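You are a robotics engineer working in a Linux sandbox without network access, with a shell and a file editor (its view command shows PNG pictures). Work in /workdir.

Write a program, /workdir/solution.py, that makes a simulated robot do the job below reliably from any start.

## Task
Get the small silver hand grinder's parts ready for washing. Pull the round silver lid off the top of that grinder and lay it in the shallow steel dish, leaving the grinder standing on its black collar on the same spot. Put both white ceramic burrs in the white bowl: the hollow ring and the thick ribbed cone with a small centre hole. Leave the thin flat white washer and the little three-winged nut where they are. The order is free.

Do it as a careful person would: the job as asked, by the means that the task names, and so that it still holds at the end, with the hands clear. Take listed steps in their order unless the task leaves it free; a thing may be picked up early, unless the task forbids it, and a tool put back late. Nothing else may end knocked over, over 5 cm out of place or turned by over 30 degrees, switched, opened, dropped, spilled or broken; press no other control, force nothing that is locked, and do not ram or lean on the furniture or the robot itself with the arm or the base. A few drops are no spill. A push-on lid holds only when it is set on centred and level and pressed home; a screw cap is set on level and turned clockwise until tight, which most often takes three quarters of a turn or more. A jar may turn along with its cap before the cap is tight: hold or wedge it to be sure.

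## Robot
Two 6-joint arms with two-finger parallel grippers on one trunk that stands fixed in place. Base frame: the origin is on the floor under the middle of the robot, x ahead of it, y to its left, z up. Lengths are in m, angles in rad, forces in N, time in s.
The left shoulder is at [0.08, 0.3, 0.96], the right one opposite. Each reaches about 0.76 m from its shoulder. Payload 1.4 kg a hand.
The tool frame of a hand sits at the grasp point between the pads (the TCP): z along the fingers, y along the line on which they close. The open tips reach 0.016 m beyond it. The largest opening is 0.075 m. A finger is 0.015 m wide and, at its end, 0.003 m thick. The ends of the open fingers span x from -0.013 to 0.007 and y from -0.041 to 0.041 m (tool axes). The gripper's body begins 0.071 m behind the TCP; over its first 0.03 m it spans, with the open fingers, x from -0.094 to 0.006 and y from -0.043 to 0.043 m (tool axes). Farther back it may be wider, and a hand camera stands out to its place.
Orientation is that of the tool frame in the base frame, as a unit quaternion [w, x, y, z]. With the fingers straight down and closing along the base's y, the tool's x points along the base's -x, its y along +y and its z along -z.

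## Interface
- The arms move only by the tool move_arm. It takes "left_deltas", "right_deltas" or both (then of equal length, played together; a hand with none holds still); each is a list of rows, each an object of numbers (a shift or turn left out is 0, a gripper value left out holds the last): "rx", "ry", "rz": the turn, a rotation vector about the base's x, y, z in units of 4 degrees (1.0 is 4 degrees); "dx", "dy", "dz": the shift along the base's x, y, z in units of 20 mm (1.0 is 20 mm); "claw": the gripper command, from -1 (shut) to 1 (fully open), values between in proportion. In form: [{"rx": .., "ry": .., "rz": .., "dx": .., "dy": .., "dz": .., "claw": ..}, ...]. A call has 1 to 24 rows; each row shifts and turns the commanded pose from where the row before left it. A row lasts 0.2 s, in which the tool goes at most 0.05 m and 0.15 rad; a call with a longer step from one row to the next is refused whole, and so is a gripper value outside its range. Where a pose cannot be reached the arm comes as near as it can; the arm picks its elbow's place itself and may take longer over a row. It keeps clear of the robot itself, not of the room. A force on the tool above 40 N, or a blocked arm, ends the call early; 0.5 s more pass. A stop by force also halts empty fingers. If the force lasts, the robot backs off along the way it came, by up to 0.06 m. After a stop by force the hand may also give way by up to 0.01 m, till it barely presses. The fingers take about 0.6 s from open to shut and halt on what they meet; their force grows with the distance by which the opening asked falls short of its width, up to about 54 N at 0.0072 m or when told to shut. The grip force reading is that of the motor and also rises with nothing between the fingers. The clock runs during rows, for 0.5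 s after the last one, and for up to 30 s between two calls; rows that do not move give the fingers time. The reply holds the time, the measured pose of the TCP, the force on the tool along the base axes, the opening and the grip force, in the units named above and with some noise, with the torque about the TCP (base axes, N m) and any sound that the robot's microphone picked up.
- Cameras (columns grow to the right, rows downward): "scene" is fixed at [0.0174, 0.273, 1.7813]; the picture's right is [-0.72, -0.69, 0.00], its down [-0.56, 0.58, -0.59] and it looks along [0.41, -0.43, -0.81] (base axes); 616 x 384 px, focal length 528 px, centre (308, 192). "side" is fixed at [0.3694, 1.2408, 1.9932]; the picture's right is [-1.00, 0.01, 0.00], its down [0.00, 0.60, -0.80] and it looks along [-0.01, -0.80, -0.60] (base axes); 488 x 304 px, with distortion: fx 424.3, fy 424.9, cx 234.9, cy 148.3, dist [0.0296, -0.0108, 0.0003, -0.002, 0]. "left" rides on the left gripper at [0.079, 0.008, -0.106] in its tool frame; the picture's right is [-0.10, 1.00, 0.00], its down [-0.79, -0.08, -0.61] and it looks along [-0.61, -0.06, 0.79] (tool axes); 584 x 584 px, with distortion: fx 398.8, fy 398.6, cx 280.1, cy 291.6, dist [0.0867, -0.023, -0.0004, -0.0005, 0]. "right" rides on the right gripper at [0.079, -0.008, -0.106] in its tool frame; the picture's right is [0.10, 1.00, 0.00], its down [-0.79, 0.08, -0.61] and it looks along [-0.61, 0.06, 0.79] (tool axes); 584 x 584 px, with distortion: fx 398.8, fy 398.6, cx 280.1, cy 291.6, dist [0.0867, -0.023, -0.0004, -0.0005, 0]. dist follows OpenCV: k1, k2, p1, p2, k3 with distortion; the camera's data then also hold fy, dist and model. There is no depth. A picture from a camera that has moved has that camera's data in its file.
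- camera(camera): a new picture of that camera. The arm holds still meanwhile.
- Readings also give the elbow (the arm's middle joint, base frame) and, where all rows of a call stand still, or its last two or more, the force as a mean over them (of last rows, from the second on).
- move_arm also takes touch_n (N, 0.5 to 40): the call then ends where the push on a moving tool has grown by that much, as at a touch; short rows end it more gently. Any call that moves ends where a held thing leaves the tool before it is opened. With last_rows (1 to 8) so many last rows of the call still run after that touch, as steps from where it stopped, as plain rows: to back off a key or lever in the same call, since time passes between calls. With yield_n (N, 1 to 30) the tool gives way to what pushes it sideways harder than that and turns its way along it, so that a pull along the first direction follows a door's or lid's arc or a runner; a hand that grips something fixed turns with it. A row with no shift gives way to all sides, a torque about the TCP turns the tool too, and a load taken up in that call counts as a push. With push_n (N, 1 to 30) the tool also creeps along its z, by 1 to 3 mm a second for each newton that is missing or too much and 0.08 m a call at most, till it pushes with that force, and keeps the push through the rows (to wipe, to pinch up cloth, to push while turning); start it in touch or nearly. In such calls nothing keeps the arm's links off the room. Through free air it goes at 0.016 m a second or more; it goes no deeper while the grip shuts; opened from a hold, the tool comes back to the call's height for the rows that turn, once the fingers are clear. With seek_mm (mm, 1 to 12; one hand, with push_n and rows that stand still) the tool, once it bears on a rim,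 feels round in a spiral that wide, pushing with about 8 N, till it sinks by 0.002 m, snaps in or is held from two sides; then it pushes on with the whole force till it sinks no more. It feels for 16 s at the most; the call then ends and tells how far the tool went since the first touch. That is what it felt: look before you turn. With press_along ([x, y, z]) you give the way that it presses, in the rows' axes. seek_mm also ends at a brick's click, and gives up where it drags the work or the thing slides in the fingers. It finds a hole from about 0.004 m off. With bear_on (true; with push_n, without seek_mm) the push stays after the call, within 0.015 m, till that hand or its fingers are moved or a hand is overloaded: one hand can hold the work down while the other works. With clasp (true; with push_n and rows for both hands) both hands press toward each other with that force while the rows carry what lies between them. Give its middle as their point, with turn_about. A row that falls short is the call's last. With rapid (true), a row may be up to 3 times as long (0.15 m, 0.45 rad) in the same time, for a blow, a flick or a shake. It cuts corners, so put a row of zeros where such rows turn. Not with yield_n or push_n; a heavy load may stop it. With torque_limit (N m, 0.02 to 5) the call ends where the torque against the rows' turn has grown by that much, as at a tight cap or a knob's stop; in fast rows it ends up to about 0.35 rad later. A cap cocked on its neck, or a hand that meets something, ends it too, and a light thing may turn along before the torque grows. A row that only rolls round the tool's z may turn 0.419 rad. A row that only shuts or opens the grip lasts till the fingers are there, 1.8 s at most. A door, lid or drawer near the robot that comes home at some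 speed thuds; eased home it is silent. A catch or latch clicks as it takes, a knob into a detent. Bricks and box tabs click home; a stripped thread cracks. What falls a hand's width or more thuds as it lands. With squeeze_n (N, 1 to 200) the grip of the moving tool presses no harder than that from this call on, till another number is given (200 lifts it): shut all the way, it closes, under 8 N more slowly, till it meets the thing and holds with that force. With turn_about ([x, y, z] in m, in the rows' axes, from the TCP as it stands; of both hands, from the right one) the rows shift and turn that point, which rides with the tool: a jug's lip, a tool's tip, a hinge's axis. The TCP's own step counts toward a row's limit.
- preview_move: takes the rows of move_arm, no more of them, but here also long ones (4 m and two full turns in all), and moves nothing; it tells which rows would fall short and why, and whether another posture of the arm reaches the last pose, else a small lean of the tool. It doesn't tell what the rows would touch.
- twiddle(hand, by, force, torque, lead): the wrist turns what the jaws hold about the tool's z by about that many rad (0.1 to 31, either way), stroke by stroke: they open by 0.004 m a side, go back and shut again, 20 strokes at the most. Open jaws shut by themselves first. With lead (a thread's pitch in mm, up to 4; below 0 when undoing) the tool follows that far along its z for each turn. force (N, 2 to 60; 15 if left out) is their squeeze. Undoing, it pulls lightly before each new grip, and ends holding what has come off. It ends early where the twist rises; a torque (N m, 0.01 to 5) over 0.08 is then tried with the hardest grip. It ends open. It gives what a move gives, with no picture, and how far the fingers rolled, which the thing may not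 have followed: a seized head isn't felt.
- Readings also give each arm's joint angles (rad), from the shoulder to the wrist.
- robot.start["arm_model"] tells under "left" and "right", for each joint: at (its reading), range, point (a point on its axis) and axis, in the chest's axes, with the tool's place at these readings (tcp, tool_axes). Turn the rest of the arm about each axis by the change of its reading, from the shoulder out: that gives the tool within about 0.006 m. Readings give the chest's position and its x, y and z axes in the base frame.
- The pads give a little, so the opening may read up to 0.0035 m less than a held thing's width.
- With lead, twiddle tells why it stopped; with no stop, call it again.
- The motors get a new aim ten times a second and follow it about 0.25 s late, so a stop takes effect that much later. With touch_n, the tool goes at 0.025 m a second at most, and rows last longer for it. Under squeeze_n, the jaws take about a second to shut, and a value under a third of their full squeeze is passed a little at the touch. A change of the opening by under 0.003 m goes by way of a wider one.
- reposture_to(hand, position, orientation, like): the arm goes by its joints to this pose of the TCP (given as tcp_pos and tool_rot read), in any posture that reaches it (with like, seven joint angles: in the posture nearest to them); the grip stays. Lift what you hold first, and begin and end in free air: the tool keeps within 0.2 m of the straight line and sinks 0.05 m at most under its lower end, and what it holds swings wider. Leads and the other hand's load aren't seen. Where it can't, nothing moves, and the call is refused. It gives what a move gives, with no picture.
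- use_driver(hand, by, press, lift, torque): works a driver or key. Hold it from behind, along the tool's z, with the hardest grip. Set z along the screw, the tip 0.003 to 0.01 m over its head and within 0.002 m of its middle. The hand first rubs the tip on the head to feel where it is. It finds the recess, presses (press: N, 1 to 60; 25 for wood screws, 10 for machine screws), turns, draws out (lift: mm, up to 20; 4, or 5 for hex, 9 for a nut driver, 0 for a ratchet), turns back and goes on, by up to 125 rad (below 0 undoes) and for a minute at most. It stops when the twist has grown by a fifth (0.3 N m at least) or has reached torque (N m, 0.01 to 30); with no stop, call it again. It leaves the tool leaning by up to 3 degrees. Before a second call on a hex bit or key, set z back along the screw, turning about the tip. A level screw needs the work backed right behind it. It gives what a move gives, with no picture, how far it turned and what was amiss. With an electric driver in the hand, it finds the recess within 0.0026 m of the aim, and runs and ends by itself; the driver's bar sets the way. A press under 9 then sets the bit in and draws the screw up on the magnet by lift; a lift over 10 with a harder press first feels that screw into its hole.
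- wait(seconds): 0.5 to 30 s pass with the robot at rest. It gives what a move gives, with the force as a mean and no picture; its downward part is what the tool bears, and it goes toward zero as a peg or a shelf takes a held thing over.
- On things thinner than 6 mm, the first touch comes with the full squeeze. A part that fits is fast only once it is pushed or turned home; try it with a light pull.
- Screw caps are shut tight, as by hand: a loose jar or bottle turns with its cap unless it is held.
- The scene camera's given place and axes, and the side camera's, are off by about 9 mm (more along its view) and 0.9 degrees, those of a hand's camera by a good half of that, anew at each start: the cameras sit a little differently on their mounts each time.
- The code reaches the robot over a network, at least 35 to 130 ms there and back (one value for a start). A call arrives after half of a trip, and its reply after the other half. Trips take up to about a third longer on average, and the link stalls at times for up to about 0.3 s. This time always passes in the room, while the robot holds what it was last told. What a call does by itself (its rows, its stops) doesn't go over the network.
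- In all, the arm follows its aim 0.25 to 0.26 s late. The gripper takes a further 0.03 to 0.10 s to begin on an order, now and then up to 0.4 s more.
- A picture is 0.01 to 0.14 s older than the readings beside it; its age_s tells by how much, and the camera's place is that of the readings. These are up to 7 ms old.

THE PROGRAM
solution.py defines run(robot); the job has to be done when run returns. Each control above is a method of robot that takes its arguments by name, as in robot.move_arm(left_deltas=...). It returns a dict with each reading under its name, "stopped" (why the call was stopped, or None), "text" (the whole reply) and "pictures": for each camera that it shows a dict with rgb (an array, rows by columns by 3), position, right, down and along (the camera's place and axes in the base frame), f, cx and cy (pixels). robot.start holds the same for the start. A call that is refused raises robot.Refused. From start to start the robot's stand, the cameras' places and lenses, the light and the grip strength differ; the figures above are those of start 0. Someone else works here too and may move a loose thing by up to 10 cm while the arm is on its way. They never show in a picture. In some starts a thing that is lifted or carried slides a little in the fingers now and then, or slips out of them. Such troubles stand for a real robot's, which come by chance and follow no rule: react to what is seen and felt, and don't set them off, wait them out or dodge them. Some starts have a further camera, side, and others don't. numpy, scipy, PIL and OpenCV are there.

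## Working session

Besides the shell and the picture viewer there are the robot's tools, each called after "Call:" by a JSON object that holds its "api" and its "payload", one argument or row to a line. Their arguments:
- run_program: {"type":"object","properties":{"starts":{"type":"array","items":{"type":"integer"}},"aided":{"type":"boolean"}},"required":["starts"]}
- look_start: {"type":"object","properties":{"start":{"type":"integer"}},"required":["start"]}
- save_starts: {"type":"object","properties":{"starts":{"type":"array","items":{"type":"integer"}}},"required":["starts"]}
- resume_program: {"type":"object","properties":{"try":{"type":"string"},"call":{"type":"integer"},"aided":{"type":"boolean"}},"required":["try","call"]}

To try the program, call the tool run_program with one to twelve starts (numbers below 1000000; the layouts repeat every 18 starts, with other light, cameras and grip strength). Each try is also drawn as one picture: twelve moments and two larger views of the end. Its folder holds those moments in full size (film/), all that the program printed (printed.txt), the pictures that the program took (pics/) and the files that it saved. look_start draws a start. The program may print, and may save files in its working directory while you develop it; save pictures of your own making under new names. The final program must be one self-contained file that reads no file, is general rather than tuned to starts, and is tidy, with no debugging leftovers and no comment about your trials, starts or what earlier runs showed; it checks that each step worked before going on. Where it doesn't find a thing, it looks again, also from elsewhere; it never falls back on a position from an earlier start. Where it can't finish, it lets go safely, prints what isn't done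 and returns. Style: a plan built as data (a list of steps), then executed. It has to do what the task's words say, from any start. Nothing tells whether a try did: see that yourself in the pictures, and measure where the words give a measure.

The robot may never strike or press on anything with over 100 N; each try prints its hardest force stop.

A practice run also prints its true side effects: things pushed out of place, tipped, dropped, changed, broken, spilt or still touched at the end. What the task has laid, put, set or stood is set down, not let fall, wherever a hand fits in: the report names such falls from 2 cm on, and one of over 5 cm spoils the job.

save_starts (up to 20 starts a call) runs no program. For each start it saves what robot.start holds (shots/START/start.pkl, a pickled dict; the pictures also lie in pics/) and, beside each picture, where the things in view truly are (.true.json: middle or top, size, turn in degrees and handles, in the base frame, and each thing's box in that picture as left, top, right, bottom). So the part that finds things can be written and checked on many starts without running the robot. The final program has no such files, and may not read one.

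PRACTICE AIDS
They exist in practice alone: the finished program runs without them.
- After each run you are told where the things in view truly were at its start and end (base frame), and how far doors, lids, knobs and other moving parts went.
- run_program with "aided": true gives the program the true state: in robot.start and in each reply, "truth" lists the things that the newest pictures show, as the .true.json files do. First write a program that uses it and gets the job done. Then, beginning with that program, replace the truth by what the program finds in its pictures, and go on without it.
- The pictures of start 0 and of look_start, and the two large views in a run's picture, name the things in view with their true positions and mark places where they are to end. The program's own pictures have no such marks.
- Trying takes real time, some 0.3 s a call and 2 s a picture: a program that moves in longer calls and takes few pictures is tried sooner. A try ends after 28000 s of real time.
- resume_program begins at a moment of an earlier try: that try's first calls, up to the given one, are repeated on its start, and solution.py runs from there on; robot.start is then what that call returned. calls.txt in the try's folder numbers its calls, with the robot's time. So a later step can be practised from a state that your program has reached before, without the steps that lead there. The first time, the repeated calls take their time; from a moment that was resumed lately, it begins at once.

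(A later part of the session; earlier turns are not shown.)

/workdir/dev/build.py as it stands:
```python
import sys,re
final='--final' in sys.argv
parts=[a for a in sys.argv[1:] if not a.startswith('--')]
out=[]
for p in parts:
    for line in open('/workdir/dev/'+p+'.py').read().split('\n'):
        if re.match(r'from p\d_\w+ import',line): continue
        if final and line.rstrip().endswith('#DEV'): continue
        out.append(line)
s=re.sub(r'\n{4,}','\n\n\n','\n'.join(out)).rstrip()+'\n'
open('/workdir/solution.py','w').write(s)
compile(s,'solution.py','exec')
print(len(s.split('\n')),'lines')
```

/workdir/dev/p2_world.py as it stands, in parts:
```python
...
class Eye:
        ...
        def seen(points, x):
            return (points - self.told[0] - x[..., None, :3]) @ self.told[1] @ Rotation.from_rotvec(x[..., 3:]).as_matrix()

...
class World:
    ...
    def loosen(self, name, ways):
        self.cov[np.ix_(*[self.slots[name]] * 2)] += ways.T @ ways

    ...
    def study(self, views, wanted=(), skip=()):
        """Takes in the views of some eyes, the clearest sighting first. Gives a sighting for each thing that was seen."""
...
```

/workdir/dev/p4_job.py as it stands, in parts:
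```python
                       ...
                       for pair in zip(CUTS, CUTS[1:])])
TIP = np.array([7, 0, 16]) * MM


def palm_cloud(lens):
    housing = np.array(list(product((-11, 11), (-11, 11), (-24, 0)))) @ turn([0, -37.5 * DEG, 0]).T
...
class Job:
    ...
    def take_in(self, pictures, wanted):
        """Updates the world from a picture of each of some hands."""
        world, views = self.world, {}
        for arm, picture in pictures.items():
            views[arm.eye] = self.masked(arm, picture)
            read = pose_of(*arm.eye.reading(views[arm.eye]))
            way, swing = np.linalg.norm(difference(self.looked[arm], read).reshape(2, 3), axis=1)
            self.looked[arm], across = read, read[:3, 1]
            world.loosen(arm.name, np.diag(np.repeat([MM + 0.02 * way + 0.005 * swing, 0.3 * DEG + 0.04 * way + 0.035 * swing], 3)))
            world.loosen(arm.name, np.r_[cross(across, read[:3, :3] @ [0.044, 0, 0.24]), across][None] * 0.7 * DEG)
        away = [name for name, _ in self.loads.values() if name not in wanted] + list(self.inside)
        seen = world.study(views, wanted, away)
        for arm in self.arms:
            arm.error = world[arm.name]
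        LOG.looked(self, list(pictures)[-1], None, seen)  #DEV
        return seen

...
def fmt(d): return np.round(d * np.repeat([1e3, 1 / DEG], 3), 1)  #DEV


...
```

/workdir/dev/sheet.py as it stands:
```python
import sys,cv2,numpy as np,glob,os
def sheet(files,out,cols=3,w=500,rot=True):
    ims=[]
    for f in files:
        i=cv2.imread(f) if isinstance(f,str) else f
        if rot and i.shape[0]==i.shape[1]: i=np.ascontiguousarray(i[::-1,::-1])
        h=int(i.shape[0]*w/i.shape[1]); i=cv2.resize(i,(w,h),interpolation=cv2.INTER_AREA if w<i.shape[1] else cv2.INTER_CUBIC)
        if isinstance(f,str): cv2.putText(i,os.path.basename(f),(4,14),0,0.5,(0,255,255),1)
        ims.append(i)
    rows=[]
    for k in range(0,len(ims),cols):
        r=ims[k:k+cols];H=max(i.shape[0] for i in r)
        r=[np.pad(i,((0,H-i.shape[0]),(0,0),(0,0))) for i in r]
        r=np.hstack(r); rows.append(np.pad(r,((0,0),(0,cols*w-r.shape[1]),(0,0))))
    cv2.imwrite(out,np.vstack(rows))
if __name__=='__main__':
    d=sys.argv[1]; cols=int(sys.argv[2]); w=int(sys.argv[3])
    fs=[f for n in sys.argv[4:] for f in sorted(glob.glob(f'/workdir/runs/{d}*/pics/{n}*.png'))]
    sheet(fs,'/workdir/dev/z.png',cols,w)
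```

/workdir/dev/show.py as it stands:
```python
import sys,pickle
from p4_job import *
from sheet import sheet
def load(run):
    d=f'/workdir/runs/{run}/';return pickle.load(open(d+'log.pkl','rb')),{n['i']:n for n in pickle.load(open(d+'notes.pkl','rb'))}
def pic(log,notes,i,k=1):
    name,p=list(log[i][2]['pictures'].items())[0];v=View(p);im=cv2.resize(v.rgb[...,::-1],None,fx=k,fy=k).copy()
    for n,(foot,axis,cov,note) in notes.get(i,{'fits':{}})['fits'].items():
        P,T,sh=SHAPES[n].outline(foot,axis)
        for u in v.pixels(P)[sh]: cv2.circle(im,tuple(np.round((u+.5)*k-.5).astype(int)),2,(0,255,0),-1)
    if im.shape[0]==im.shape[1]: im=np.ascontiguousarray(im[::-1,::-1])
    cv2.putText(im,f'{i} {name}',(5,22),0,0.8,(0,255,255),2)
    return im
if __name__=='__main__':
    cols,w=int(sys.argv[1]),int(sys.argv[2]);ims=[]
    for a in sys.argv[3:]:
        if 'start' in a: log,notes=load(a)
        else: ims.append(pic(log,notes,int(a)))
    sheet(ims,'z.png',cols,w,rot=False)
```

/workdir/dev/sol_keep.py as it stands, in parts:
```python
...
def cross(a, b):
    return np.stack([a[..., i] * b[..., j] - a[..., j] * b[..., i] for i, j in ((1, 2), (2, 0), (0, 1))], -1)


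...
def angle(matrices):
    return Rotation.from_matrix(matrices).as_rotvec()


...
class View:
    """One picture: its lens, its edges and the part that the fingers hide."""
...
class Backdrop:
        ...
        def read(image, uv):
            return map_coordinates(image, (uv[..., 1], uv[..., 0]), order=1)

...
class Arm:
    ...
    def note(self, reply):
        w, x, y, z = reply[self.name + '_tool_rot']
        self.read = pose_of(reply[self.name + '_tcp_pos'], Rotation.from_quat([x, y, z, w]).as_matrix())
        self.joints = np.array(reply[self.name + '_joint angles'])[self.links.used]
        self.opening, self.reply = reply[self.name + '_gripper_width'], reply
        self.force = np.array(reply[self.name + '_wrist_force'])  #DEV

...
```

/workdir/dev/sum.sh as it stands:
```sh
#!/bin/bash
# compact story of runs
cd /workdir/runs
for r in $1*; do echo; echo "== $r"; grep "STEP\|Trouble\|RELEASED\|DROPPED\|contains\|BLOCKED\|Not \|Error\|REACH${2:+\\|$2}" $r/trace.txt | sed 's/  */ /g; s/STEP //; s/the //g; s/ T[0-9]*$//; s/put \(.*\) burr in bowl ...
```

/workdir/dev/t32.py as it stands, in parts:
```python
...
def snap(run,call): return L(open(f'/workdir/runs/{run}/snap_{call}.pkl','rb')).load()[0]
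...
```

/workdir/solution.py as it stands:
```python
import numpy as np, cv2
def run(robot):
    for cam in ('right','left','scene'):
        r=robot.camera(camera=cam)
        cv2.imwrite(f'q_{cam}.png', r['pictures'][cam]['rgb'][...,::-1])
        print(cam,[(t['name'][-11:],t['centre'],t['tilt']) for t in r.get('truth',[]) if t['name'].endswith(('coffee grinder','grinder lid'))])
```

```bash
cd /workdir/dev; cat > t40.py <<'E'
import glob,pickle,sys
from p4_job import *
from show import load
A=[]
for d in sorted(sum([glob.glob('/workdir/runs/'+p+'*') for p in sys.argv[1:]],[])):
    log,notes=load(d[14:]);last={}
    for i,n in sorted(notes.items()):
        if i<15 or 'grinder' in [l[0] for l in n['loads'].values()] and n['arm']=='left': continue
        a=n['arm'];r=log[i-1][2]
        if a+'_tool_rot' not in r: continue
        w,x,y,z=r[a+'_tool_rot'];R=Rotation.from_quat([x,y,z,w]).as_matrix();P=np.array(r[a+'_tcp_pos'])
        v=View(log[i][2]['pictures'][a]);ax=v.axes@n['told'][1].T;pl=v.place-ax@n['told'][0]
        if a in last:
            e=n['error']-last[a][0];ch=e[3:]@R[:,1]/DEG;way=np.linalg.norm(P-last[a][1])
            A.append((ch,way))
            if abs(ch)>1.8 and way<0.25: print(d[14:],i,a[0],'%.1f'%ch,'dz %.0f way %.0f'%(e[2]*1e3,way*1e3),'pitch %.0f'%(np.arccos(-R[2,2])/DEG),'moved since %.1f %.2f'%(np.linalg.norm(pl-P)*1e3,np.linalg.norm(angle(ax@R.T))/DEG),log[i-1][0],[l[0] for l in n['loads'].values()],{k:'%.2f/%.0f'%f[3][:2] for k,f in n['fits'].items()},r[a+'_joint angles'][4])
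        last[a]=n['error'],P
A=np.array(A)
for lo,hi in ((0,0.06),(0.06,0.15),(0.15,1)): k=(A[:,1]>lo)&(A[:,1]<hi);print(lo,hi,k.sum(),np.round(np.percentile(np.abs(A[k,0]),[50,75,90,97,100]),2))
E
python3 t40.py 026 028 | cut -c1-220
```

```text
026_start18 66 l -3.5 dz 14 way 76 pitch 22 moved since 0.5 0.40 move_arm [] {'washer': '0.87/21', 'cone': '0.90/23', 'grinder': '0.89/32'} 1.395
026_start18 68 l 2.2 dz -11 way 81 pitch 19 moved since 0.7 0.07 move_arm [] {'washer': '0.81/15', 'cone': '0.70/7'} 1.241
026_start18 71 l 2.7 dz -8 way 39 pitch 25 moved since 1.1 0.12 move_arm [] {'cone': '0.90/8', 'washer': '0.51/13'} 1.056
026_start18 108 l -1.9 dz 2 way 47 pitch 15 moved since 1.0 0.19 move_arm [] {'washer': '0.87/2', 'dish': '0.81/3', 'bowl': '0.75/0', 'grinder': '0.73/0'} 1.435
026_start18 111 l 4.2 dz 6 way 83 pitch 59 moved since 1.8 0.19 move_arm [] {'grinder': '0.79/3', 'cup': '0.71/15'} 0.482
026_start18 190 r -3.2 dz -4 way 194 pitch 37 moved since 0.4 0.17 move_arm ['grinder'] {'dish': '0.81/2', 'bowl': '0.65/1', 'washer': '0.64/4'} 1.299
026_start18 198 r 2.1 dz -1 way 159 pitch 56 moved since 0.6 0.25 move_arm ['grinder'] {'washer': '0.84/3', 'bowl': '0.55/4', 'grinder': '0.49/4'} 1.185
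026_start18 226 r -2.6 dz -4 way 115 pitch 59 moved since 0.3 0.27 move_arm ['grinder', 'lid'] {'dish': '0.80/2', 'bowl': '0.36/3'} 0.047
026_start18 262 l -2.1 dz 2 way 83 pitch 67 moved since 2.0 0.22 move_arm [] {'grinder': '0.90/2', 'bowl': '0.48/9'} 0.089
026_start19 156 r 4.2 dz 5 way 116 pitch 50 moved since 0.4 0.10 move_arm ['grinder', 'lid'] {'cup': '0.77/3', 'dish': '0.77/3', 'washer': '0.60/16'} 0.248
026_start21 106 r -4.4 dz 1 way 121 pitch 53 moved since 0.7 0.22 move_arm ['grinder', 'lid'] {'dish': '0.72/3'} 0.154
026_start21 108 r 2.6 dz -3 way 96 pitch 44 moved since 0.5 0.04 move_arm ['grinder', 'lid'] {'bowl': '0.74/9', 'washer': '0.48/15'} 0.929
026_start21 114 r 2.0 dz -3 way 82 pitch 55 moved since 0.3 0.11 move_arm ['grinder', 'lid'] {'dish': '0.82/3', 'cup': '0.41/3'} 0.154
026_start25 188 r -2.3 dz 5 way 223 pitch 32 moved since 0.3 0.06 move_arm ['grinder'] {'dish': '0.94/3', 'cup': '0.79/2', 'washer': '0.56/0'} 1.379
028_start26 134 r -2.4 dz 1 way 83 pitch 22 moved since 0.6 0.10 move_arm ['grinder'] {'dish': '0.76/3'} 1.3
028_start28 124 r -2.2 dz 3 way 137 pitch 56 moved since 0.7 0.16 move_arm ['grinder', 'lid'] {'dish': '0.86/1', 'washer': '0.86/3', 'cup': '0.89/21'} 0.065
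028_start29 79 l 2.1 dz -9 way 55 pitch 37 moved since 1.6 0.28 move_arm [] {'dish': '0.75/12', 'washer': '0.75/4', 'grinder': '0.67/5', 'bowl': '0.56/4'} 1.119
028_start29 82 l -2.5 dz 4 way 99 pitch 71 moved since 1.5 0.14 move_arm [] {'grinder': '0.90/7', 'bowl': '0.38/1'} 0.014
028_start30 73 l 2.0 dz 2 way 64 pitch 44 moved since 2.0 0.17 move_arm [] {'cone': '0.93/1', 'washer': '0.69/2', 'cup': '0.78/15'} 0.927
028_start30 81 l -1.9 dz 0 way 157 pitch 34 moved since 1.3 0.18 move_arm ['cone'] {'washer': '0.89/1', 'dish': '0.76/1', 'bowl': '0.75/0', 'grinder': '0.50/0'} 0.871
028_start34 64 l -2.6 dz 2 way 77 pitch 70 moved since 1.5 0.22 move_arm [] {'grinder': '0.87/2', 'bowl': '0.35/2'} 0.216
028_start34 68 l -2.0 dz 3 way 76 pitch 69 moved since 1.2 0.12 move_arm [] {'grinder': '0.88/2', 'bowl': '0.47/4'} 0.227
028_start36 65 l 3.1 dz -16 way 150 pitch 28 moved since 0.6 0.11 move_arm ['cone'] {'cup': '0.79/5', 'dish': '0.76/3', 'washer': '0.66/3', 'bowl': '0.68/15'} 0.922
028_start36 75 l -2.7 dz 13 way 51 pitch 23 moved since 0.6 0.10 move_arm [] {'washer': '0.87/10', 'dish': '0.77/12', 'grinder': '0.77/3'} 1.29
028_start36 107 l 2.5 dz 13 way 220 pitch 61 moved since 1.6 0.07 move_arm [] {'grinder': '0.80/2', 'cup': '0.62/14'} 0.494
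028_start36 154 r -2.7 dz 3 way 106 pitch 59 moved since 0.4 0.20 move_arm ['grinder', 'lid'] {'dish': '0.82/1'} 0.178
028_start37 140 r 3.6 dz 3 way 118 pitch 51 moved since 0.3 0.16 move_arm ['grinder', 'lid'] {'dish': '0.86/2', 'washer': '0.61/1'} 0.209
028_start37 177 l 1.8 dz -2 way 68 pitch 68 moved since 1.0 0.16 move_arm [] {'grinder': '0.52/10', 'bowl': '0.42/5'} 0.045
0 0.06 209 [0.18 0.42 0.79 1.27 2.73]
0.06 0.15 209 [0.4  0.8  1.65 2.63 4.45]
0.15 1 88 [0.48 1.03 1.85 2.47 3.25]
```

```bash
cd /workdir/dev; python3 - <<'E'
s=open('p4_job.py').read()
def rep(old,new):
    global s
    assert s.count(old)==1,old
    s=s.replace(old,new)
rep("""        world, views = self.world, {}
""","""        world, views, plays, seen = self.world, {}, {}, {}
""")
rep("""            world.loosen(arm.name, np.r_[cross(across, read[:3, :3] @ [0.044, 0, 0.24]), across][None] * 0.7 * DEG)
""","""            plays[arm.name] = np.r_[cross(across, read[:3, :3] @ FROM_WRIST), across][None]
""")
rep("""        seen = world.study(views, wanted, away)
""","""        for play in WRIST_PLAY:
            for name, way in plays.items():
                world.loosen(name, way * play)
            seen.update(world.study(views, wanted, away + list(seen)))
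            if world.known.intersection(wanted) <= set(seen):
                break
""")
rep("""TIP = np.array([7, 0, 16]) * MM
""","""TIP = np.array([7, 0, 16]) * MM
FROM_WRIST = np.array([44, 0, 240]) * MM    # the way from the wrist's hinge to the tool
WRIST_PLAY = 0.7 * DEG, 2.5 * DEG           # how far it nods unread between two looks: mostly, and at times
""")
open('p4_job.py','w').write(s)
E
cat > t41.py <<'E'
from t32 import *
import p4_job
from show import load
class Quiet:
    def looked(s,job,arm,v,seen): print('  ',fmt(job.world[arm.name]),{n:'%.2f/%.0f%s'%(f.note[0],f.note[1],'*'*bool(f.note[2])) for n,f in seen.items()})
    def true(s,*a): pass
p4_job.LOG=Quiet()
run='028_start36';log,notes=load(run)
job=snap(run,44);arm=job.left
for i,w in ((47,'cone'),(55,'cone'),(65,'bowl'),(69,'bowl'),(75,'bowl')):
    n=notes[i];job.loads={arm:l for l in n['loads'].values()};job.inside=dict(n['inside']);arm.opening=n['opening']
    print(i);job.take_in({arm:log[i][2]['pictures']['left']},(w,))
E
python3 t41.py
```

```text
47
   [-4.8 -1.8  4.8 -3.4 -4.6  0. ] {'cone': '0.90/1', 'washer': '0.75/1', 'bowl': '0.61/1', 'cup': '0.48/5', 'grinder': '0.47/3'}
55
   [-6.2  0.   6.3 -2.4 -4.6  0.2] {'cone': '0.93/2', 'washer': '0.74/1', 'cup': '0.56/11', 'grinder': '0.43/0'}
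65
   [-14.4  -0.8  -9.7  -1.3  -1.6  -0.2] {'cup': '0.79/5', 'dish': '0.76/3', 'washer': '0.66/3', 'bowl': '0.68/15'}
69
   slid cone 0.62 1.6
   [ -3.6 -10.1   6.7  -3.7  -5.3  -0. ] {'washer': '0.77/16*', 'dish': '0.67/13', 'bowl': '0.62/12'}
75
   [-3.6 -7.   7.3 -3.6 -4.1  0.4] {'dish': '0.78/0', 'grinder': '0.77/3', 'washer': '0.81/1*', 'bowl': '0.57/0'}
```

```bash
cd /workdir/dev; python3 build.py p1_vision p2_world p3_arm p4_job logger
```

```text
1618 lines
```

Call:
{"api": "run_program", "payload": {
  "starts": [27,30,32,33,36,38,39,40,41,42],
  "aided": true
}}

```text
start 27: the program ran to its end; ended at 617 s after 329 calls; force stops 0; side effects: none; picture: runs/030_start27/film.png
truly, at the start (base frame, m): small coffee grinder middle [0.63, -0.07, 0.961], turned 90.0 degrees; small grinder cone burr middle [0.64, 0.05, 0.908], turned 90.0 degrees; white cupping bowl middle [0.53, 0.03, 0.929], turned 90.0 degrees; small grinder ring burr middle [0.6, 0.13, 0.907], turned 90.0 degrees; small grinder catch cup middle [0.515, -0.296, 0.926], turned 90.0 degrees; steel parts dish middle [0.56, -0.19, 0.912], turned 90.0 degrees; dark roast jar middle [0.5, -0.64, 0.947], turned 90.0 degrees; dark roast jar lid middle [0.5, -0.64, 0.996], turned 90.0 degrees; coffee press middle [0.54, 0.63, 0.986], turned 110.0 degrees; small grinder lid middle [0.63, -0.07, 1.0], turned 90.0 degrees; plunger middle [0.549, 0.605, 1.023], turned 110.0 degrees
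truly, at the end (base frame, m): small coffee grinder middle [0.629, -0.067, 0.961], turned 91.0 degrees; small grinder cone burr middle [0.53, 0.03, 0.917], turned 74.0 degrees; white cupping bowl middle [0.529, 0.03, 0.929], turned 90.0 degrees; small grinder ring burr middle [0.532, 0.029, 0.914], turned 79.0 degrees; small grinder catch cup middle [0.515, -0.296, 0.926], turned 90.0 degrees; small grinder lid middle [0.559, -0.188, 0.913], turned -59.0 degrees; steel parts dish middle [0.561, -0.19, 0.912], turned 90.0 degrees; plunger middle [0.549, 0.605, 1.023], turned 110.0 degrees; dark roast jar lid middle [0.5, -0.64, 0.996], turned 90.0 degrees
truly, parts that move: small grinder crank knob turns from 0 (shut) to 360 (open) degrees: -0 at the start, -0 to -0 on the way, -0 at the end; small grinder shaft turns from 0 (shut) to 360 (open) degrees: -0 at the start, -0.3 to -0 on the way, -0.3 at the end; tall grinder crank knob turns from 0 (shut) to 360 (open) degrees: 0 at the start, 0 to 0 on the way, 0 at the end

start 30: the program ran to its end; ended at 279 s after 169 calls; force stops 0; side effects: none; picture: runs/030_start30/film.png
truly, at the start (base frame, m): small coffee grinder middle [0.58, -0.07, 0.961], turned 90.0 degrees; small grinder cone burr middle [0.59, 0.05, 0.908], turned 90.0 degrees; white cupping bowl middle [0.48, 0.03, 0.929], turned 90.0 degrees; small grinder ring burr middle [0.55, 0.13, 0.907], turned 90.0 degrees; small grinder catch cup middle [0.465, -0.296, 0.926], turned 90.0 degrees; steel parts dish middle [0.51, -0.19, 0.912], turned 90.0 degrees; small grinder shaft middle [0.58, -0.07, 0.945], turned to -0.0 degrees (shut 0.0, open 360.0); dark roast jar middle [0.45, -0.64, 0.947], turned 90.0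 degrees; small grinder lid middle [0.58, -0.07, 1.0], turned 90.0 degrees; coffee press middle [0.49, 0.63, 0.986], turned 110.0 degrees; dark roast jar lid middle [0.45, -0.64, 0.996], turned 90.0 degrees; plunger middle [0.499, 0.605, 1.023], turned 110.0 degrees
truly, at the end (base frame, m): small coffee grinder middle [0.581, -0.07, 0.961], turned 90.0 degrees; small grinder cone burr middle [0.48, 0.03, 0.915], turned 125.0 degrees; white cupping bowl middle [0.48, 0.03, 0.929], turned 90.0 degrees; small grinder ring burr middle [0.479, 0.03, 0.914], turned 77.0 degrees; small grinder catch cup middle [0.465, -0.296, 0.926], turned 90.0 degrees; small grinder lid middle [0.511, -0.191, 0.913], turned -55.0 degrees; steel parts dish middle [0.51, -0.19, 0.912], turned 90.0 degrees; plunger middle [0.499, 0.605, 1.023], turned 110.0 degrees; coffee press middle [0.49, 0.63, 0.986], turned 110.0 degrees; dark roast jar lid middle [0.45, -0.64, 0.996], turned 90.0 degrees
truly, parts that move: small grinder shaft turns from 0 (shut) to 360 (open) degrees: -0 at the start, -0 to -0 on the way, -0 at the end; small grinder crank knob turns from 0 (shut) to 360 (open) degrees: -0 at the start, -0 to -0 on the way, -0 at the end; tall grinder crank knob turns from 0 (shut) to 360 (open) degrees: 0 at the start, 0 to 0 on the way, 0 at the end

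start 32: the program ran to its end; ended at 314 s after 192 calls; force stops 0; side effects: none; picture: runs/030_start32/film.png
truly, at the start (base frame, m): small coffee grinder middle [0.58, -0.07, 0.961], turned 90.0 degrees; small grinder cone burr middle [0.59, 0.05, 0.908], turned 90.0 degrees; white cupping bowl middle [0.48, 0.03, 0.929], turned 90.0 degrees; small grinder ring burr middle [0.55, 0.13, 0.907], turned 90.0 degrees; small grinder catch cup middle [0.465, -0.296, 0.926], turned 90.0 degrees; steel parts dish middle [0.51, -0.19, 0.912], turned 90.0 degrees; dark roast jar middle [0.45, -0.64, 0.947], turned 90.0 degrees; small grinder lid middle [0.58, -0.07, 1.0], turned 90.0 degrees; coffee press middle [0.49, 0.63, 0.986], turned 110.0 degrees; dark roast jar lid middle [0.45, -0.64, 0.996], turned 90.0 degrees; plunger middle [0.499, 0.605, 1.023], turned 110.0 degrees
truly, at the end (base frame, m): small coffee grinder middle [0.582, -0.067, 0.961], turned 90.0 degrees; small grinder cone burr middle [0.477, 0.031, 0.915], turned 124.0 degrees; white cupping bowl middle [0.48, 0.03, 0.929], turned 90.0 degrees; small grinder ring burr middle [0.478, 0.031, 0.914], turned 77.0 degrees; small grinder catch cup middle [0.465, -0.296, 0.926], turned 90.0 degrees; steel parts dish middle [0.516, -0.189, 0.912], turned 90.0 degrees; small grinder lid middle [0.532, -0.188, 0.913], turned -64.0 degrees; plunger middle [0.499, 0.605, 1.023], turned 110.0 degrees; coffee press middle [0.49, 0.63, 0.986], turned 110.0 degrees
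truly, parts that move: small grinder crank knob turns from 0 (shut) to 360 (open) degrees: -0 at the start, -0 to -0 on the way, -0 at the end; small grinder shaft turns from 0 (shut) to 360 (open) degrees: -0 at the start, -5.6 to 0.1 on the way, -5.3 at the end; tall grinder crank knob turns from 0 (shut) to 360 (open) degrees: 0 at the start, 0 to 0 on the way, 0 at the end

start 33: the program ran to its end; ended at 321 s after 182 calls; force stops 0; side effects: none; picture: runs/030_start33/film.png
truly, at the start (base frame, m): small coffee grinder middle [0.63, -0.07, 0.961], turned 90.0 degrees; small grinder cone burr middle [0.64, 0.05, 0.908], turned 90.0 degrees; white cupping bowl middle [0.53, 0.03, 0.929], turned 90.0 degrees; small grinder ring burr middle [0.6, 0.13, 0.907], turned 90.0 degrees; small grinder catch cup middle [0.515, -0.296, 0.926], turned 90.0 degrees; steel parts dish middle [0.56, -0.19, 0.912], turned 90.0 degrees; coffee press middle [0.54, 0.63, 0.986], turned 110.0 degrees; dark roast jar lid middle [0.5, -0.64, 0.996], turned 90.0 degrees; small grinder lid middle [0.63, -0.07, 1.0], turned 90.0 degrees; plunger middle [0.549, 0.605, 1.023], turned 110.0 degrees
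truly, at the end (base frame, m): small coffee grinder middle [0.628, -0.068, 0.961], turned 90.0 degrees; small grinder cone burr middle [0.529, 0.031, 0.915], turned 92.0 degrees; white cupping bowl middle [0.53, 0.03, 0.929], turned 90.0 degrees; small grinder ring burr middle [0.529, 0.031, 0.914], turned 77.0 degrees; small grinder catch cup middle [0.515, -0.296, 0.926], turned 90.0 degrees; small grinder lid middle [0.549, -0.207, 0.923], turned -55.0 degrees; steel parts dish middle [0.572, -0.187, 0.912], turned 95.0 degrees; plunger middle [0.549, 0.605, 1.023], turned 110.0 degrees
truly, parts that move: small grinder crank knob turns from 0 (shut) to 360 (open) degrees: -0 at the start, -0 to -0 on the way, -0 at the end; small grinder shaft turns from 0 (shut) to 360 (open) degrees: -0 at the start, -0.3 to -0 on the way, -0.2 at the end

start 36: the program ran to its end; ended at 427 s after 218 calls; force stops 0; side effects: grinder ring burr was dropped, not set down; picture: runs/030_start36/film.png
truly, at the start (base frame, m): small coffee grinder middle [0.53, -0.07, 0.961], turned 90.0 degrees; small grinder cone burr middle [0.54, 0.05, 0.908], turned 90.0 degrees; white cupping bowl middle [0.43, 0.03, 0.929], turned 90.0 degrees; small grinder ring burr middle [0.5, 0.13, 0.907], turned 90.0 degrees; dark roast jar lid middle [0.4, -0.64, 0.996], turned 90.0 degrees; dark roast jar middle [0.4, -0.64, 0.947], turned 90.0 degrees; small grinder catch cup middle [0.415, -0.296, 0.926], turned 90.0 degrees; plunger middle [0.449, 0.605, 1.023], turned 110.0 degrees; coffee press middle [0.44, 0.63, 0.986], turned 110.0 degrees; light roast jar lid middle [0.44, -0.75, 0.996], turned 90.0 degrees; light roast jar middle [0.44, -0.75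, 0.947], turned 90.0 degrees; steel parts dish middle [0.46, -0.19, 0.912], turned 90.0 degrees; small grinder lid middle [0.53, -0.07, 1.0], turned 90.0 degrees
truly, at the end (base frame, m): small coffee grinder middle [0.53, -0.069, 0.961], turned 90.0 degrees; small grinder cone burr middle [0.368, 0.226, 0.908], turned 125.0 degrees; white cupping bowl middle [0.43, 0.03, 0.929], turned 90.0 degrees; small grinder ring burr middle [0.369, 0.226, 0.907], turned 81.0 degrees; small grinder catch cup middle [0.415, -0.296, 0.926], turned 90.0 degrees; small grinder lid middle [0.462, -0.188, 0.913], turned 9.0 degrees; steel parts dish middle [0.46, -0.19, 0.912], turned 90.0 degrees; plunger middle [0.449, 0.605, 1.023], turned 110.0 degrees; dark roast jar lid middle [0.4, -0.64, 0.996], turned 90.0 degrees; small grinder click washer middle [0.675, 0.008, 0.902], turned 105.0 degrees; coffee press middle [0.44, 0.63, 0.986], turned 110.0 degrees; dark roast jar middle [0.4, -0.64, 0.947], turned 90.0 degrees
truly, parts that move: small grinder crank knob turns from 0 (shut) to 360 (open) degrees: -0 at the start, -0 to -0 on the way, -0 at the end; tall grinder crank knob turns from 0 (shut) to 360 (open) degrees: 0 at the start, 0 to 0 on the way, 0 at the end; small grinder shaft turns from 0 (shut) to 360 (open) degrees: -0 at the start, -0 to 0.1 on the way, 0.1 at the end

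start 38: the program ran to its end; ended at 286 s after 164 calls; force stops 0; side effects: none; picture: runs/030_start38/film.png
truly, at the start (base frame, m): small coffee grinder middle [0.58, -0.07, 0.961], turned 90.0 degrees; small grinder cone burr middle [0.59, 0.05, 0.908], turned 90.0 degrees; white cupping bowl middle [0.48, 0.03, 0.929], turned 90.0 degrees; small grinder ring burr middle [0.55, 0.13, 0.907], turned 90.0 degrees; small grinder catch cup middle [0.465, -0.296, 0.926], turned 90.0 degrees; steel parts dish middle [0.51, -0.19, 0.912], turned 90.0 degrees; dark roast jar middle [0.45, -0.64, 0.947], turned 90.0 degrees; small grinder lid middle [0.58, -0.07, 1.0], turned 90.0 degrees; coffee press middle [0.49, 0.63, 0.986], turned 110.0 degrees; dark roast jar lid middle [0.45, -0.64, 0.996], turned 90.0 degrees; plunger middle [0.499, 0.605, 1.023], turned 110.0 degrees
truly, at the end (base frame, m): small coffee grinder middle [0.581, -0.068, 0.961], turned 90.0 degrees; small grinder cone burr middle [0.48, 0.031, 0.915], turned 124.0 degrees; white cupping bowl middle [0.48, 0.03, 0.929], turned 90.0 degrees; small grinder ring burr middle [0.479, 0.031, 0.914], turned 76.0 degrees; small grinder catch cup middle [0.465, -0.296, 0.926], turned 90.0 degrees; small grinder lid middle [0.513, -0.189, 0.913], turned -53.0 degrees; steel parts dish middle [0.51, -0.19, 0.912], turned 90.0 degrees; plunger middle [0.499, 0.605, 1.023], turned 110.0 degrees; dark roast jar lid middle [0.45, -0.64, 0.996], turned 90.0 degrees; coffee press middle [0.49, 0.63, 0.986], turned 110.0 degrees
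truly, parts that move: small grinder crank knob turns from 0 (shut) to 360 (open) degrees: -0 at the start, -0 to -0 on the way, -0 at the end; small grinder shaft turns from 0 (shut) to 360 (open) degrees: -0 at the start, -0.3 to -0 on the way, -0.2 at the end; tall grinder crank knob turns from 0 (shut) to 360 (open) degrees: 0 at the start, 0 to 0 on the way, 0 at the end

start 39: the program ran to its end; ended at 336 s after 180 calls; force stops 0; side effects: grinder tipped; grinder was pushed out of place; picture: runs/030_start39/film.png
truly, at the start (base frame, m): small coffee grinder middle [0.53, -0.07, 0.961], turned 90.0 degrees; small grinder cone burr middle [0.54, 0.05, 0.908], turned 90.0 degrees; white cupping bowl middle [0.43, 0.03, 0.929], turned 90.0 degrees; small grinder ring burr middle [0.5, 0.13, 0.907], turned 90.0 degrees; dark roast jar lid middle [0.4, -0.64, 0.996], turned 90.0 degrees; dark roast jar middle [0.4, -0.64, 0.947], turned 90.0 degrees; small grinder catch cup middle [0.415, -0.296, 0.926], turned 90.0 degrees; plunger middle [0.449, 0.605, 1.023], turned 110.0 degrees; coffee press middle [0.44, 0.63, 0.986], turned 110.0 degrees; steel parts dish middle [0.46, -0.19, 0.912], turned 90.0 degrees; small grinder lid middle [0.53, -0.07, 1.0], turned 90.0 degrees
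truly, at the end (base frame, m): small coffee grinder middle [0.699, -0.143, 0.924], turned -1.0 degrees; small grinder cone burr middle [0.427, 0.032, 0.915], turned 76.0 degrees; white cupping bowl middle [0.43, 0.03, 0.929], turned 90.0 degrees; small grinder ring burr middle [0.427, 0.033, 0.914], turned 73.0 degrees; small grinder catch cup middle [0.415, -0.296, 0.926], turned 90.0 degrees; small grinder lid middle [0.463, -0.192, 0.913], turned 5.0 degrees; steel parts dish middle [0.457, -0.194, 0.912], turned 88.0 degrees; plunger middle [0.449, 0.605, 1.023], turned 110.0 degrees; coffee press middle [0.44, 0.63, 0.986], turned 110.0 degrees; dark roast jar lid middle [0.4, -0.64, 0.996], turned 90.0 degrees; small grinder click washer middle [0.675, 0.008, 0.902], turned 105.0 degrees; small grinder crank knob middle [0.748, -0.169, 0.923], turned to -0.1 degrees (shut 0.0, open 360.0)
truly, parts that move: small grinder crank knob turns from 0 (shut) to 360 (open) degrees: -0 at the start, -0.1 to -0 on the way, -0.1 at the end; small grinder shaft turns from 0 (shut) to 360 (open) degrees: -0 at the start, -0 to 0.3 on the way, 0.3 at the end; tall grinder crank knob turns from 0 (shut) to 360 (open) degrees: 0 at the start, 0 to 0 on the way, 0 at the end; small grinder burr spring slides from 0 (shut) to 2 (open) mm: 2.5 at the start, 2.5 to 2.5 on the way, 2.5 at the end

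start 40: the program ran to its end; ended at 325 s after 198 calls; force stops 0; side effects: none; picture: runs/030_start40/film.png
truly, at the start (base frame, m): small coffee grinder middle [0.63, -0.07, 0.961], turned 90.0 degrees; small grinder cone burr middle [0.64, 0.05, 0.908], turned 90.0 degrees; white cupping bowl middle [0.53, 0.03, 0.929], turned 90.0 degrees; small grinder ring burr middle [0.6, 0.13, 0.907], turned 90.0 degrees; small grinder catch cup middle [0.515, -0.296, 0.926], turned 90.0 degrees; steel parts dish middle [0.56, -0.19, 0.912], turned 90.0 degrees; dark roast jar middle [0.5, -0.64, 0.947], turned 90.0 degrees; dark roast jar lid middle [0.5, -0.64, 0.996], turned 90.0 degrees; small grinder lid middle [0.63, -0.07, 1.0], turned 90.0 degrees; plunger middle [0.549, 0.605, 1.023], turned 110.0 degrees
truly, at the end (base frame, m): small coffee grinder middle [0.63, -0.067, 0.961], turned 90.0 degrees; small grinder cone burr middle [0.527, 0.031, 0.915], turned 116.0 degrees; white cupping bowl middle [0.53, 0.03, 0.929], turned 90.0 degrees; small grinder ring burr middle [0.526, 0.03, 0.914], turned 108.0 degrees; small grinder catch cup middle [0.515, -0.296, 0.926], turned 90.0 degrees; small grinder lid middle [0.56, -0.19, 0.913], turned -55.0 degrees; steel parts dish middle [0.56, -0.19, 0.912], turned 90.0 degrees; plunger middle [0.549, 0.605, 1.023], turned 110.0 degrees
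truly, parts that move: small grinder crank knob turns from 0 (shut) to 360 (open) degrees: -0 at the start, -0 to -0 on the way, -0 at the end; small grinder shaft turns from 0 (shut) to 360 (open) degrees: -0 at the start, -0 to -0 on the way, -0 at the end; tall grinder crank knob turns from 0 (shut) to 360 (open) degrees: 0 at the start, 0 to 0 on the way, 0 at the end

start 41: the program ran to its end; ended at 284 s after 158 calls; force stops 0; side effects: none; picture: runs/030_start41/film.png
truly, at the start (base frame, m): small coffee grinder middle [0.58, -0.07, 0.961], turned 90.0 degrees; small grinder cone burr middle [0.59, 0.05, 0.908], turned 90.0 degrees; white cupping bowl middle [0.48, 0.03, 0.929], turned 90.0 degrees; small grinder ring burr middle [0.55, 0.13, 0.907], turned 90.0 degrees; small grinder catch cup middle [0.465, -0.296, 0.926], turned 90.0 degrees; steel parts dish middle [0.51, -0.19, 0.912], turned 90.0 degrees; small grinder lid middle [0.58, -0.07, 1.0], turned 90.0 degrees; dark roast jar middle [0.45, -0.64, 0.947], turned 90.0 degrees; dark roast jar lid middle [0.45, -0.64, 0.996], turned 90.0 degrees; plunger middle [0.499, 0.605, 1.023], turned 110.0 degrees
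truly, at the end (base frame, m): small coffee grinder middle [0.582, -0.068, 0.961], turned 90.0 degrees; small grinder cone burr middle [0.478, 0.032, 0.915], turned 120.0 degrees; white cupping bowl middle [0.48, 0.03, 0.929], turned 90.0 degrees; small grinder ring burr middle [0.477, 0.032, 0.914], turned 77.0 degrees; small grinder catch cup middle [0.465, -0.296, 0.926], turned 90.0 degrees; small grinder lid middle [0.513, -0.189, 0.913], turned -55.0 degrees; steel parts dish middle [0.51, -0.19, 0.912], turned 90.0 degrees; plunger middle [0.499, 0.605, 1.023], turned 110.0 degrees; dark roast jar lid middle [0.45, -0.64, 0.996], turned 90.0 degrees; coffee press middle [0.49, 0.63, 0.986], turned 110.0 degrees
truly, parts that move: small grinder crank knob turns from 0 (shut) to 360 (open) degrees: -0 at the start, -0 to -0 on the way, -0 at the end; small grinder shaft turns from 0 (shut) to 360 (open) degrees: -0 at the start, -0 to 0.1 on the way, 0.1 at the end; tall grinder crank knob turns from 0 (shut) to 360 (open) degrees: 0 at the start, 0 to 0 on the way, 0 at the end

start 42: the program ran to its end; ended at 242 s after 143 calls; force stops 0; side effects: none; picture: runs/030_start42/film.png
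truly, at the start (base frame, m): small coffee grinder middle [0.53, -0.07, 0.961], turned 90.0 degrees; small grinder cone burr middle [0.54, 0.05, 0.908], turned 90.0 degrees; white cupping bowl middle [0.43, 0.03, 0.929], turned 90.0 degrees; small grinder ring burr middle [0.5, 0.13, 0.907], turned 90.0 degrees; dark roast jar lid middle [0.4, -0.64, 0.996], turned 90.0 degrees; dark roast jar middle [0.4, -0.64, 0.947], turned 90.0 degrees; small grinder catch cup middle [0.415, -0.296, 0.926], turned 90.0 degrees; steel parts dish middle [0.46, -0.19, 0.912], turned 90.0 degrees; small grinder lid middle [0.53, -0.07, 1.0], turned 90.0 degrees; coffee press middle [0.44, 0.63, 0.986], turned 110.0 degrees
truly, at the end (base frame, m): small coffee grinder middle [0.531, -0.071, 0.961], turned 90.0 degrees; small grinder cone burr middle [0.429, 0.037, 0.915], turned 74.0 degrees; white cupping bowl middle [0.43, 0.03, 0.929], turned 90.0 degrees; small grinder ring burr middle [0.428, 0.038, 0.914], turned 81.0 degrees; small grinder catch cup middle [0.415, -0.296, 0.926], turned 90.0 degrees; small grinder lid middle [0.458, -0.19, 0.913], turned 6.0 degrees; steel parts dish middle [0.46, -0.19, 0.912], turned 90.0 degrees; plunger middle [0.449, 0.605, 1.023], turned 110.0 degrees; dark roast jar lid middle [0.4, -0.64, 0.996], turned 90.0 degrees; coffee press middle [0.44, 0.63, 0.986], turned 110.0 degrees; small grinder click washer middle [0.675, 0.008, 0.902], turned 105.0 degrees
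truly, parts that move: small grinder crank knob turns from 0 (shut) to 360 (open) degrees: -0 at the start, -0 to -0 on the way, -0 at the end; small grinder shaft turns from 0 (shut) to 360 (open) degrees: -0 at the start, -0 to 0.1 on the way, -0 at the end; tall grinder crank knob turns from 0 (shut) to 360 (open) degrees: 0 at the start, 0 to 0 on the way, 0 at the end
```

```bash
cd /workdir/dev; ./sum.sh 030 '' 60 | grep -A1 "start27\|start36\|start39\|start33"; cd ../runs; awk '$1>=8 && $1<=48' 030_start36/trace.txt | grep "look\|goal\|STEP" | cut -c1-210; cd ../dev; python3 t36.py 030
```

```text
== 030_start27
 0 find things| 14 RING| 45 contains ring 0.55| 45 CONE| 67 contains cone 0.43| 67 Trouble: cone is not to be seen in bowl.| 71 CONE| 73 contains cone 0.3|104 hold grinder|112 pull lid off|155 Trouble: lid is not between fingers.|159 pull lid off|172 Trouble: lid is not between fingers.|176 bring grinder back|190 stand grinder on its spot|205 RELEASED 0 [ 0.2 1.9 -0. 0.5 0. 0.2] jump [ 1.3 -1.1 2.1|210 hold grinder|218 pull lid off|255 Trouble: lid is not between fingers.|259 pull lid off|287 lay lid in dish|297 contains lid 0.82|297 bring grinder back|315 stand grinder on its spot|323 RELEASED 0 [-1.4 1. 0.1 0.2 0.5 0.1] jump [ 0.6 0.1 0. -|329 Not confirmed: that cone is where it belongs.|
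--
== 030_start33
 0 find things| 14 RING| 38 contains ring 0.61| 38 CONE| 68 contains cone 0.67| 68 hold grinder| 82 pull lid off|136 lay lid in dish|140 Trouble: lid has slipped from right hand.|145 bring grinder back|161 stand grinder on its spot|171 RELEASED 0 [-1.8 2.1 -0.1 0.1 0.5 0.2] jump [ 0.6 -0.2 1|177 lay lid in dish|179 contains lid 0.5|
== 030_start36
 0 find things| 14 RING| 35 contains ring 0.42| 35 Trouble: ring is not to be seen in bowl.| 39 RING| 41 contains ring 0.43| 72 CONE| 92 BLOCKED|102 BLOCKED|108 contains cone 0.07|108 Trouble: cone is not to be seen in bowl.|112 CONE|114 contains cone 0.06|125 Trouble: left hand cannot get at cone.|126 hold grinder|134 pull lid off|174 lay lid in dish|191 contains lid 0.85|191 bring grinder back|201 stand grinder on its spot|209 RELEASED 0 [-0.3 1.8 0.1 0.3 -0.5 0.3] jump [-0.3 -0.6 1|214 CONE|214 Trouble: left hand cannot get at cone.|215 CONE|215 Trouble: left hand cannot get at cone.|216 CONE|216 Trouble: left hand cannot get at cone.|217 CONE|217 Trouble: left hand cannot get at cone.|218 Not done: CONE.|218 Not confirmed: that ring is where it belongs.|
--
== 030_start39
 0 find things| 14 RING| 25 Trouble: left arm was stopped ( 8 (left hand): held thin| 26 Trouble: ring has slipped from left hand.| 30 RING| 57 contains ring 0.59| 57 CONE| 79 contains cone 0.73| 79 hold grinder| 88 pull lid off|115 lay lid in dish|128 contains lid 0.82|128 bring grinder back|138 stand grinder on its spot|146 RELEASED 0 [-0. -0.5 0. 0.2 -0.3 0.2] jump [-0. -0.4 1.5|180 Not confirmed: that grinder is where it belongs.|
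 14 look r 5.0 3.9 -6.1 -1.3 2.2 -3.3 | dish 0.71/4 (6 6) cone 0.83/3 (2 6) ring 0.85/2* (2 6) bowl 0.69/1 (3 4) grin 0.66/0 (4 7) wash 0.64/0* t14
 14 look r 8.2 0.6 -5.9 -1.7 0.7 -2.9 | dish 0.90/1 (6 6) cone 0.85/1 (2 7) ring 0.78/2 (1 7) cup 0.67/2* (5 7) bowl 0.48/4 (3 5) grin 0.39/1 (4 7) t18
 14 STEP put the ring burr in the bowl T15
 14   goal ring [0.5   0.137 0.921] yaw -20 pitch 22
 17 look l -1.5 -1.2 5.5 -2.5 -4.4 0.6 | ring 0.86/1 (1 6) wash 0.72/1 (2 10) cone 0.51/0 (2 7) grin 0.49/0 (3 7) bowl 0.35/3 (3 5) t21
 19 look l -1.0 -1.1 4.9 -2.5 -4.5 0.5 | ring 0.88/0 (1 6) wash 0.77/1 (1 11) t24
 25   goal bowl [0.432 0.036 0.939] yaw -35 pitch 18
 27 look l -4.2 -8.5 1.9 -3.7 -3.7 0.4 | dish 0.84/2 (4 6) cone 0.86/5 (1 6) grin 0.77/0 (3 6) wash 0.71/1 (2 9) cup 0.62/1 (3 6) bowl 0.48/10 (2 5) t26
 29 look l -3.8 -9.1 1.5 -3.7 -3.5 0.3 | dish 0.78/3 (4 5) cone 0.67/2 (1 7) bowl 0.56/0 (2 5) t28
 35 look l -3.2 -9.0 4.6 -3.6 -3.6 -0.1 | cone 0.83/1 (1 7) grin 0.81/1 (3 7) wash 0.78/0 (1 9) dish 0.78/1 (4 5) bowl 0.66/0 (2 5) t30
 39 look l -0.7 -4.3 6.8 -2.4 -4.7 0.9 | cone 0.83/3 (1 8) wash 0.70/2 (-0 13) bowl 0.68/1 (2 6) dish 0.60/6 (6 7) t32
 39 STEP put the ring burr in the bowl T76
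 41 look l -2.4 -6.2 4.6 -3.3 -3.6 1.0 | cone 0.84/1 (1 9) grin 0.83/0 (4 9) dish 0.84/2 (7 7) bowl 0.64/0 (2 6) t34
 44 look l -2.4 -3.2 8.7 -2.2 -4.8 0.7 | cone 0.80/1 (1 9) dish 0.78/4 (7 7) bowl 0.75/0 (2 6) wash 0.68/1 (1 14) t36
 47 look l -3.9 -10.9 3.2 -3.8 -3.3 1.2 | dish 0.82/2 (8 7) grin 0.80/3 (4 10) cone 0.78/2 (1 10) bowl 0.70/0 (2 7) wash 0.64/1 (3 13) t37
3 030_start39 open 45.1 -> 45.1 N 55 pred he 101.4 z 13.1 tips 99.8 skew 0.2 | fit 0.76 he 99.6 z 13.9 tips 98.4 skew 0.4 [2]
4 030_start33 open 44.4 -> 44.4 N 58 pred he 102.8 z 11.3 tips 100.1 skew 0.0 | fit 0.51 he 101.0 z 14.2 tips 100.0 skew -0.9 [4]
4 030_start40 open 45.4 -> 45.4 N 53 pred he 102.2 z 12.6 tips 100.3 skew 0.1 | fit 0.78 he 101.8 z 12.2 tips 99.6 skew 0.1 [2]
5 030_start27 open 45.2 -> 45.2 N 60 pred he 103.0 z 11.9 tips 100.6 skew -0.1 | fit 0.44 he 103.0 z 12.5 tips 101.2 skew -0.6 [5]
5 030_start30 open 45.5 -> 45.2 N 53 pred he 103.4 z 11.6 tips 100.8 skew -0.1 | fit 0.79 he 101.2 z 15.8 tips 101.1 skew 0.3 [4]
5 030_start32 open 45.2 -> 45.2 N 56 pred he 101.0 z 13.3 tips 99.5 skew 0.5 | fit 0.76 he 99.5 z 15.2 tips 99.1 skew 0.7 [4]
5 030_start42 open 45.2 -> 45.2 N 51 pred he 102.3 z 13.2 tips 100.7 skew -0.0 | fit 0.73 he 104.1 z 9.3 tips 100.7 skew 0.4 [4]
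6 030_start36 open 45.2 -> 45.2 N 54 pred he 103.5 z 11.5 tips 101.0 skew -0.1 | fit 0.68 he 103.5 z 12.1 tips 101.3 skew -0.5 [6]
6 030_start38 open 45.3 -> 45.3 N 52 pred he 102.4 z 11.0 tips 99.6 skew -0.1 | fit 0.72 he 102.8 z 11.2 tips 100.0 skew -0.3 [5]
6 030_start41 open 45.3 -> 45.3 N 59 pred he 103.0 z 11.7 tips 100.6 skew -0.3 | fit 0.84 he 102.3 z 13.4 tips 100.8 skew -0.6 [5]
```

```bash
cd /workdir/runs; awk '/STEP hold/{f=1} f' 030_start39/trace.txt | grep -v "move [lr]\|travel\|pull -\?[0-9]" | cut -c1-190
```

```text
 79 STEP hold the grinder T148
 79   pull plan 56 [ 0.509 -0.1    0.9  ] yaws -75 -95 [80. 55.] reach 0.031 slack [55. 37.] 37 room [24. 30.] 24 inland 0.193 5
 79   goal grinder [ 0.527 -0.061  0.958] yaw -75 pitch 65
 82 look l -2.5 -9.5 1.5 2.2 -3.2 1.0 | grin 0.88/0 (-1 -0) bowl 0.51/4 (-2 -1) t59
 82   pull plan 59 [ 0.499 -0.1    0.9  ] yaws -75 -95 [80. 55.] reach 0.034 slack [52. 34.] 34 room [23. 27.] 23 inland 0.183 5
 83   settle 0 [ 0.1 -1.7  3.1]
 84 look l -1.2 -8.7 0.9 1.9 -3.2 0.4 | grin 0.87/1 (-1 -0) dish 0.85/2* (-8 -49) cup 0.55/15 (-1 -1) t67
 86   settle 0 [-0.2  0.1  2.1]
 87 look l -1.5 -8.2 0.7 1.8 -3.5 0.1 | dish 0.92/2 (-10 -54) grin 0.89/0 (-2 -0) cup 0.54/9 (-1 -1) t68
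 88   grasp grinder 0.0463
 88   home error [ 0.2 -0.8 -0.1  0.3 -0.3 -0. ] lead [ 1.3 -2.4 -3.4  0.3 -0.1 -0.1]
 88 STEP pull the lid off T180
 92   settle 3 [-0.2  0.1 -2.9]
 93    held 0.89 1 in hand [ 0.8  0.3 -0.2  0.1  0.1 -0.1] foot [-0.2  1.4  5.2] tilt [ 0.46 -0.56] ([0.53, -0.07, 0.964], 1)
 95   settle 1 [-0.5  0.9  1.4]
 96    held 0.87 1 in hand [ 0.9  0.3 -0.3  0.1  0.1 -0.1] foot [-27.9 -29.1  10. ] tilt [-0.49 -0.31] ([0.5, -0.102, 0.967], 1)
 96    pull room 6.8
 96   goal grinder [ 0.5   -0.105  1.026] yaw 80 pitch 55
 99 look r 5.2 7.1 0.6 -1.5 -1.1 3.0 | wash 0.87/1 (-1 1) grin 0.71/1 (1 1) bowl 0.59/2 (-2 4) t71
 99    pull room 6.7
100   settle 0 [ 1.2  0.4 -3.3]
101 look r 6.0 5.9 -0.8 -1.5 -1.1 3.3 | wash 0.83/1 (-3 3) grin 0.75/1 (1 1) bowl 0.67/1 (-2 3) t72
103   settle 0 [-1.1 -0.1 -0.9]
105   grasp lid 0.0451
115 STEP lay the lid in the dish T216
115   goal dish [ 0.445 -0.236  0.928] yaw -36 pitch 54
118    slid lid 0.72 1.3
118 look r 3.4 -2.9 -3.5 -3.0 3.0 2.1 | cup 0.78/1 (0 4) dish 0.81/2* (5 0) t75
118   goal dish [ 0.459 -0.191  0.927] yaw 15 pitch 54
120    slid lid 0.61 0.0
120 look r 5.6 -0.5 -4.9 -3.5 1.1 2.2 | dish 0.82/1 (6 0) t77
121   settle 0 [-0.5  0.6 -0.6]
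122    slid lid 0.64 0.0
122 look r 7.1 0.2 -5.7 -3.8 1.0 2.3 | dish 0.68/1 (5 0) t80
123   settle 0 [ 0.6 -0.4  0.8]
128 look r 6.3 2.6 -2.9 -2.7 1.3 2.8 | dish 0.92/1 (5 1) wash 0.45/6 (30 -28) t81
128    contains lid 0.82
128 STEP bring the grinder back T245
131 look r 2.7 3.7 -1.5 -2.1 0.7 4.4 | dish 0.92/0 (1 3) bowl 0.74/1 (-1 3) wash 0.59/2 (29 -14) t82
132   settle 0 [0.1 0.1 2.1]
133    held 0.82 1 in hand [ 0.9  0.4 -0.3 -0.   0.3  0. ] foot [-28.4 -30.3  11.2] tilt [-0.6  -0.17] ([0.499, -0.108, 0.968], 1)
137   settle 3 [-1.1 -0.1 -2.6]
138    held 0.78 1 in hand [ 0.9  0.4 -0.4 -0.   0.3  0. ] foot [-0.   1.2  6.3] tilt [ 0.41 -0.21] ([0.528, -0.077, 0.965], 1)
138 STEP stand the grinder on its spot T258
139    backdrop [-1.3 -0.8 -1.4 -0.2  0.3 -0.4] lead [ 2.1  1.6 27.1 -1.9 -3.  -0.1]
139    held 0.77 1 in hand [ 0.8  0.4 -0.3 -0.   0.3  0. ] foot [-1.4 -5.6  4.8] tilt [ 0.45 -0.23] ([0.528, -0.077, 0.965], 1)
141   level 1 [-0.1  0.3  0.5 -0.1 -0.2  0.2]
144    backdrop [-1.  -0.7  0.2 -0.   0.  -0.1] lead [ 0.3  1.3  2.1 -0.1 -0.2  0.2]
144    held 0.78 1 in hand [ 0.9  0.4 -0.4 -0.   0.4  0.1] foot [-0.  -0.5  0. ] tilt [-0.28 -0.25] ([0.53, -0.071, 0.961], 0)
146   RELEASED 0 [-0.  -0.5  0.   0.2 -0.3  0.2] jump [-0.  -0.4  1.5 -0.1 -0.1  0.4]
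148 look l -5.4 2.8 -11.7 5.5 -2.3 0.1 | bowl 0.54/2 (-1 3) dish 0.67/4 (3 7) cup 0.65/4* (30 -11) t88
152 look l -6.7 -0.3 3.0 3.4 -2.6 -0.5 | bowl 0.79/2 (-1 3) dish 0.70/0 (3 7) wash 0.69/0* (2 9) t90
155 look r 3.6 4.7 -2.2 -2.3 0.7 4.5 | wash 0.80/1 (-1 7) bowl 0.69/0 (-1 4) dish 0.36/1 (3 6) t93
159 look l -8.9 -3.1 1.6 3.3 -2.6 0.1 | dish 0.86/0 (3 6) bowl 0.65/3 (-1 4) wash 0.47/3 (23 -5) t96
163 look r 2.4 1.3 -4.2 -2.2 1.1 4.8 | dish 0.86/0 (3 6) wash 0.73/2 (2 10) bowl 0.57/1 (-1 4) t99
167 look l -4.2 1.6 1.7 3.0 -2.5 -0.4 | wash 0.80/0 (0 11) bowl 0.76/1 (-1 4) dish 0.76/2 (3 5) t101
171 look r 4.7 4.3 -3.4 -1.7 0.4 4.5 | bowl 0.81/1 (-1 4) wash 0.71/1 (2 10) dish 0.55/0 (3 6) t103
175 look l -4.3 1.7 3.0 2.9 -1.5 -0.5 | wash 0.77/1 (3 10) t105
179 look r 7.8 0.6 -1.4 -2.0 2.0 7.6 | dish 0.95/0 (4 5) wash 0.69/1 (-14 16) cup 0.68/9 (13 2) t107
180 Not confirmed: that the grinder is where it belongs.
```

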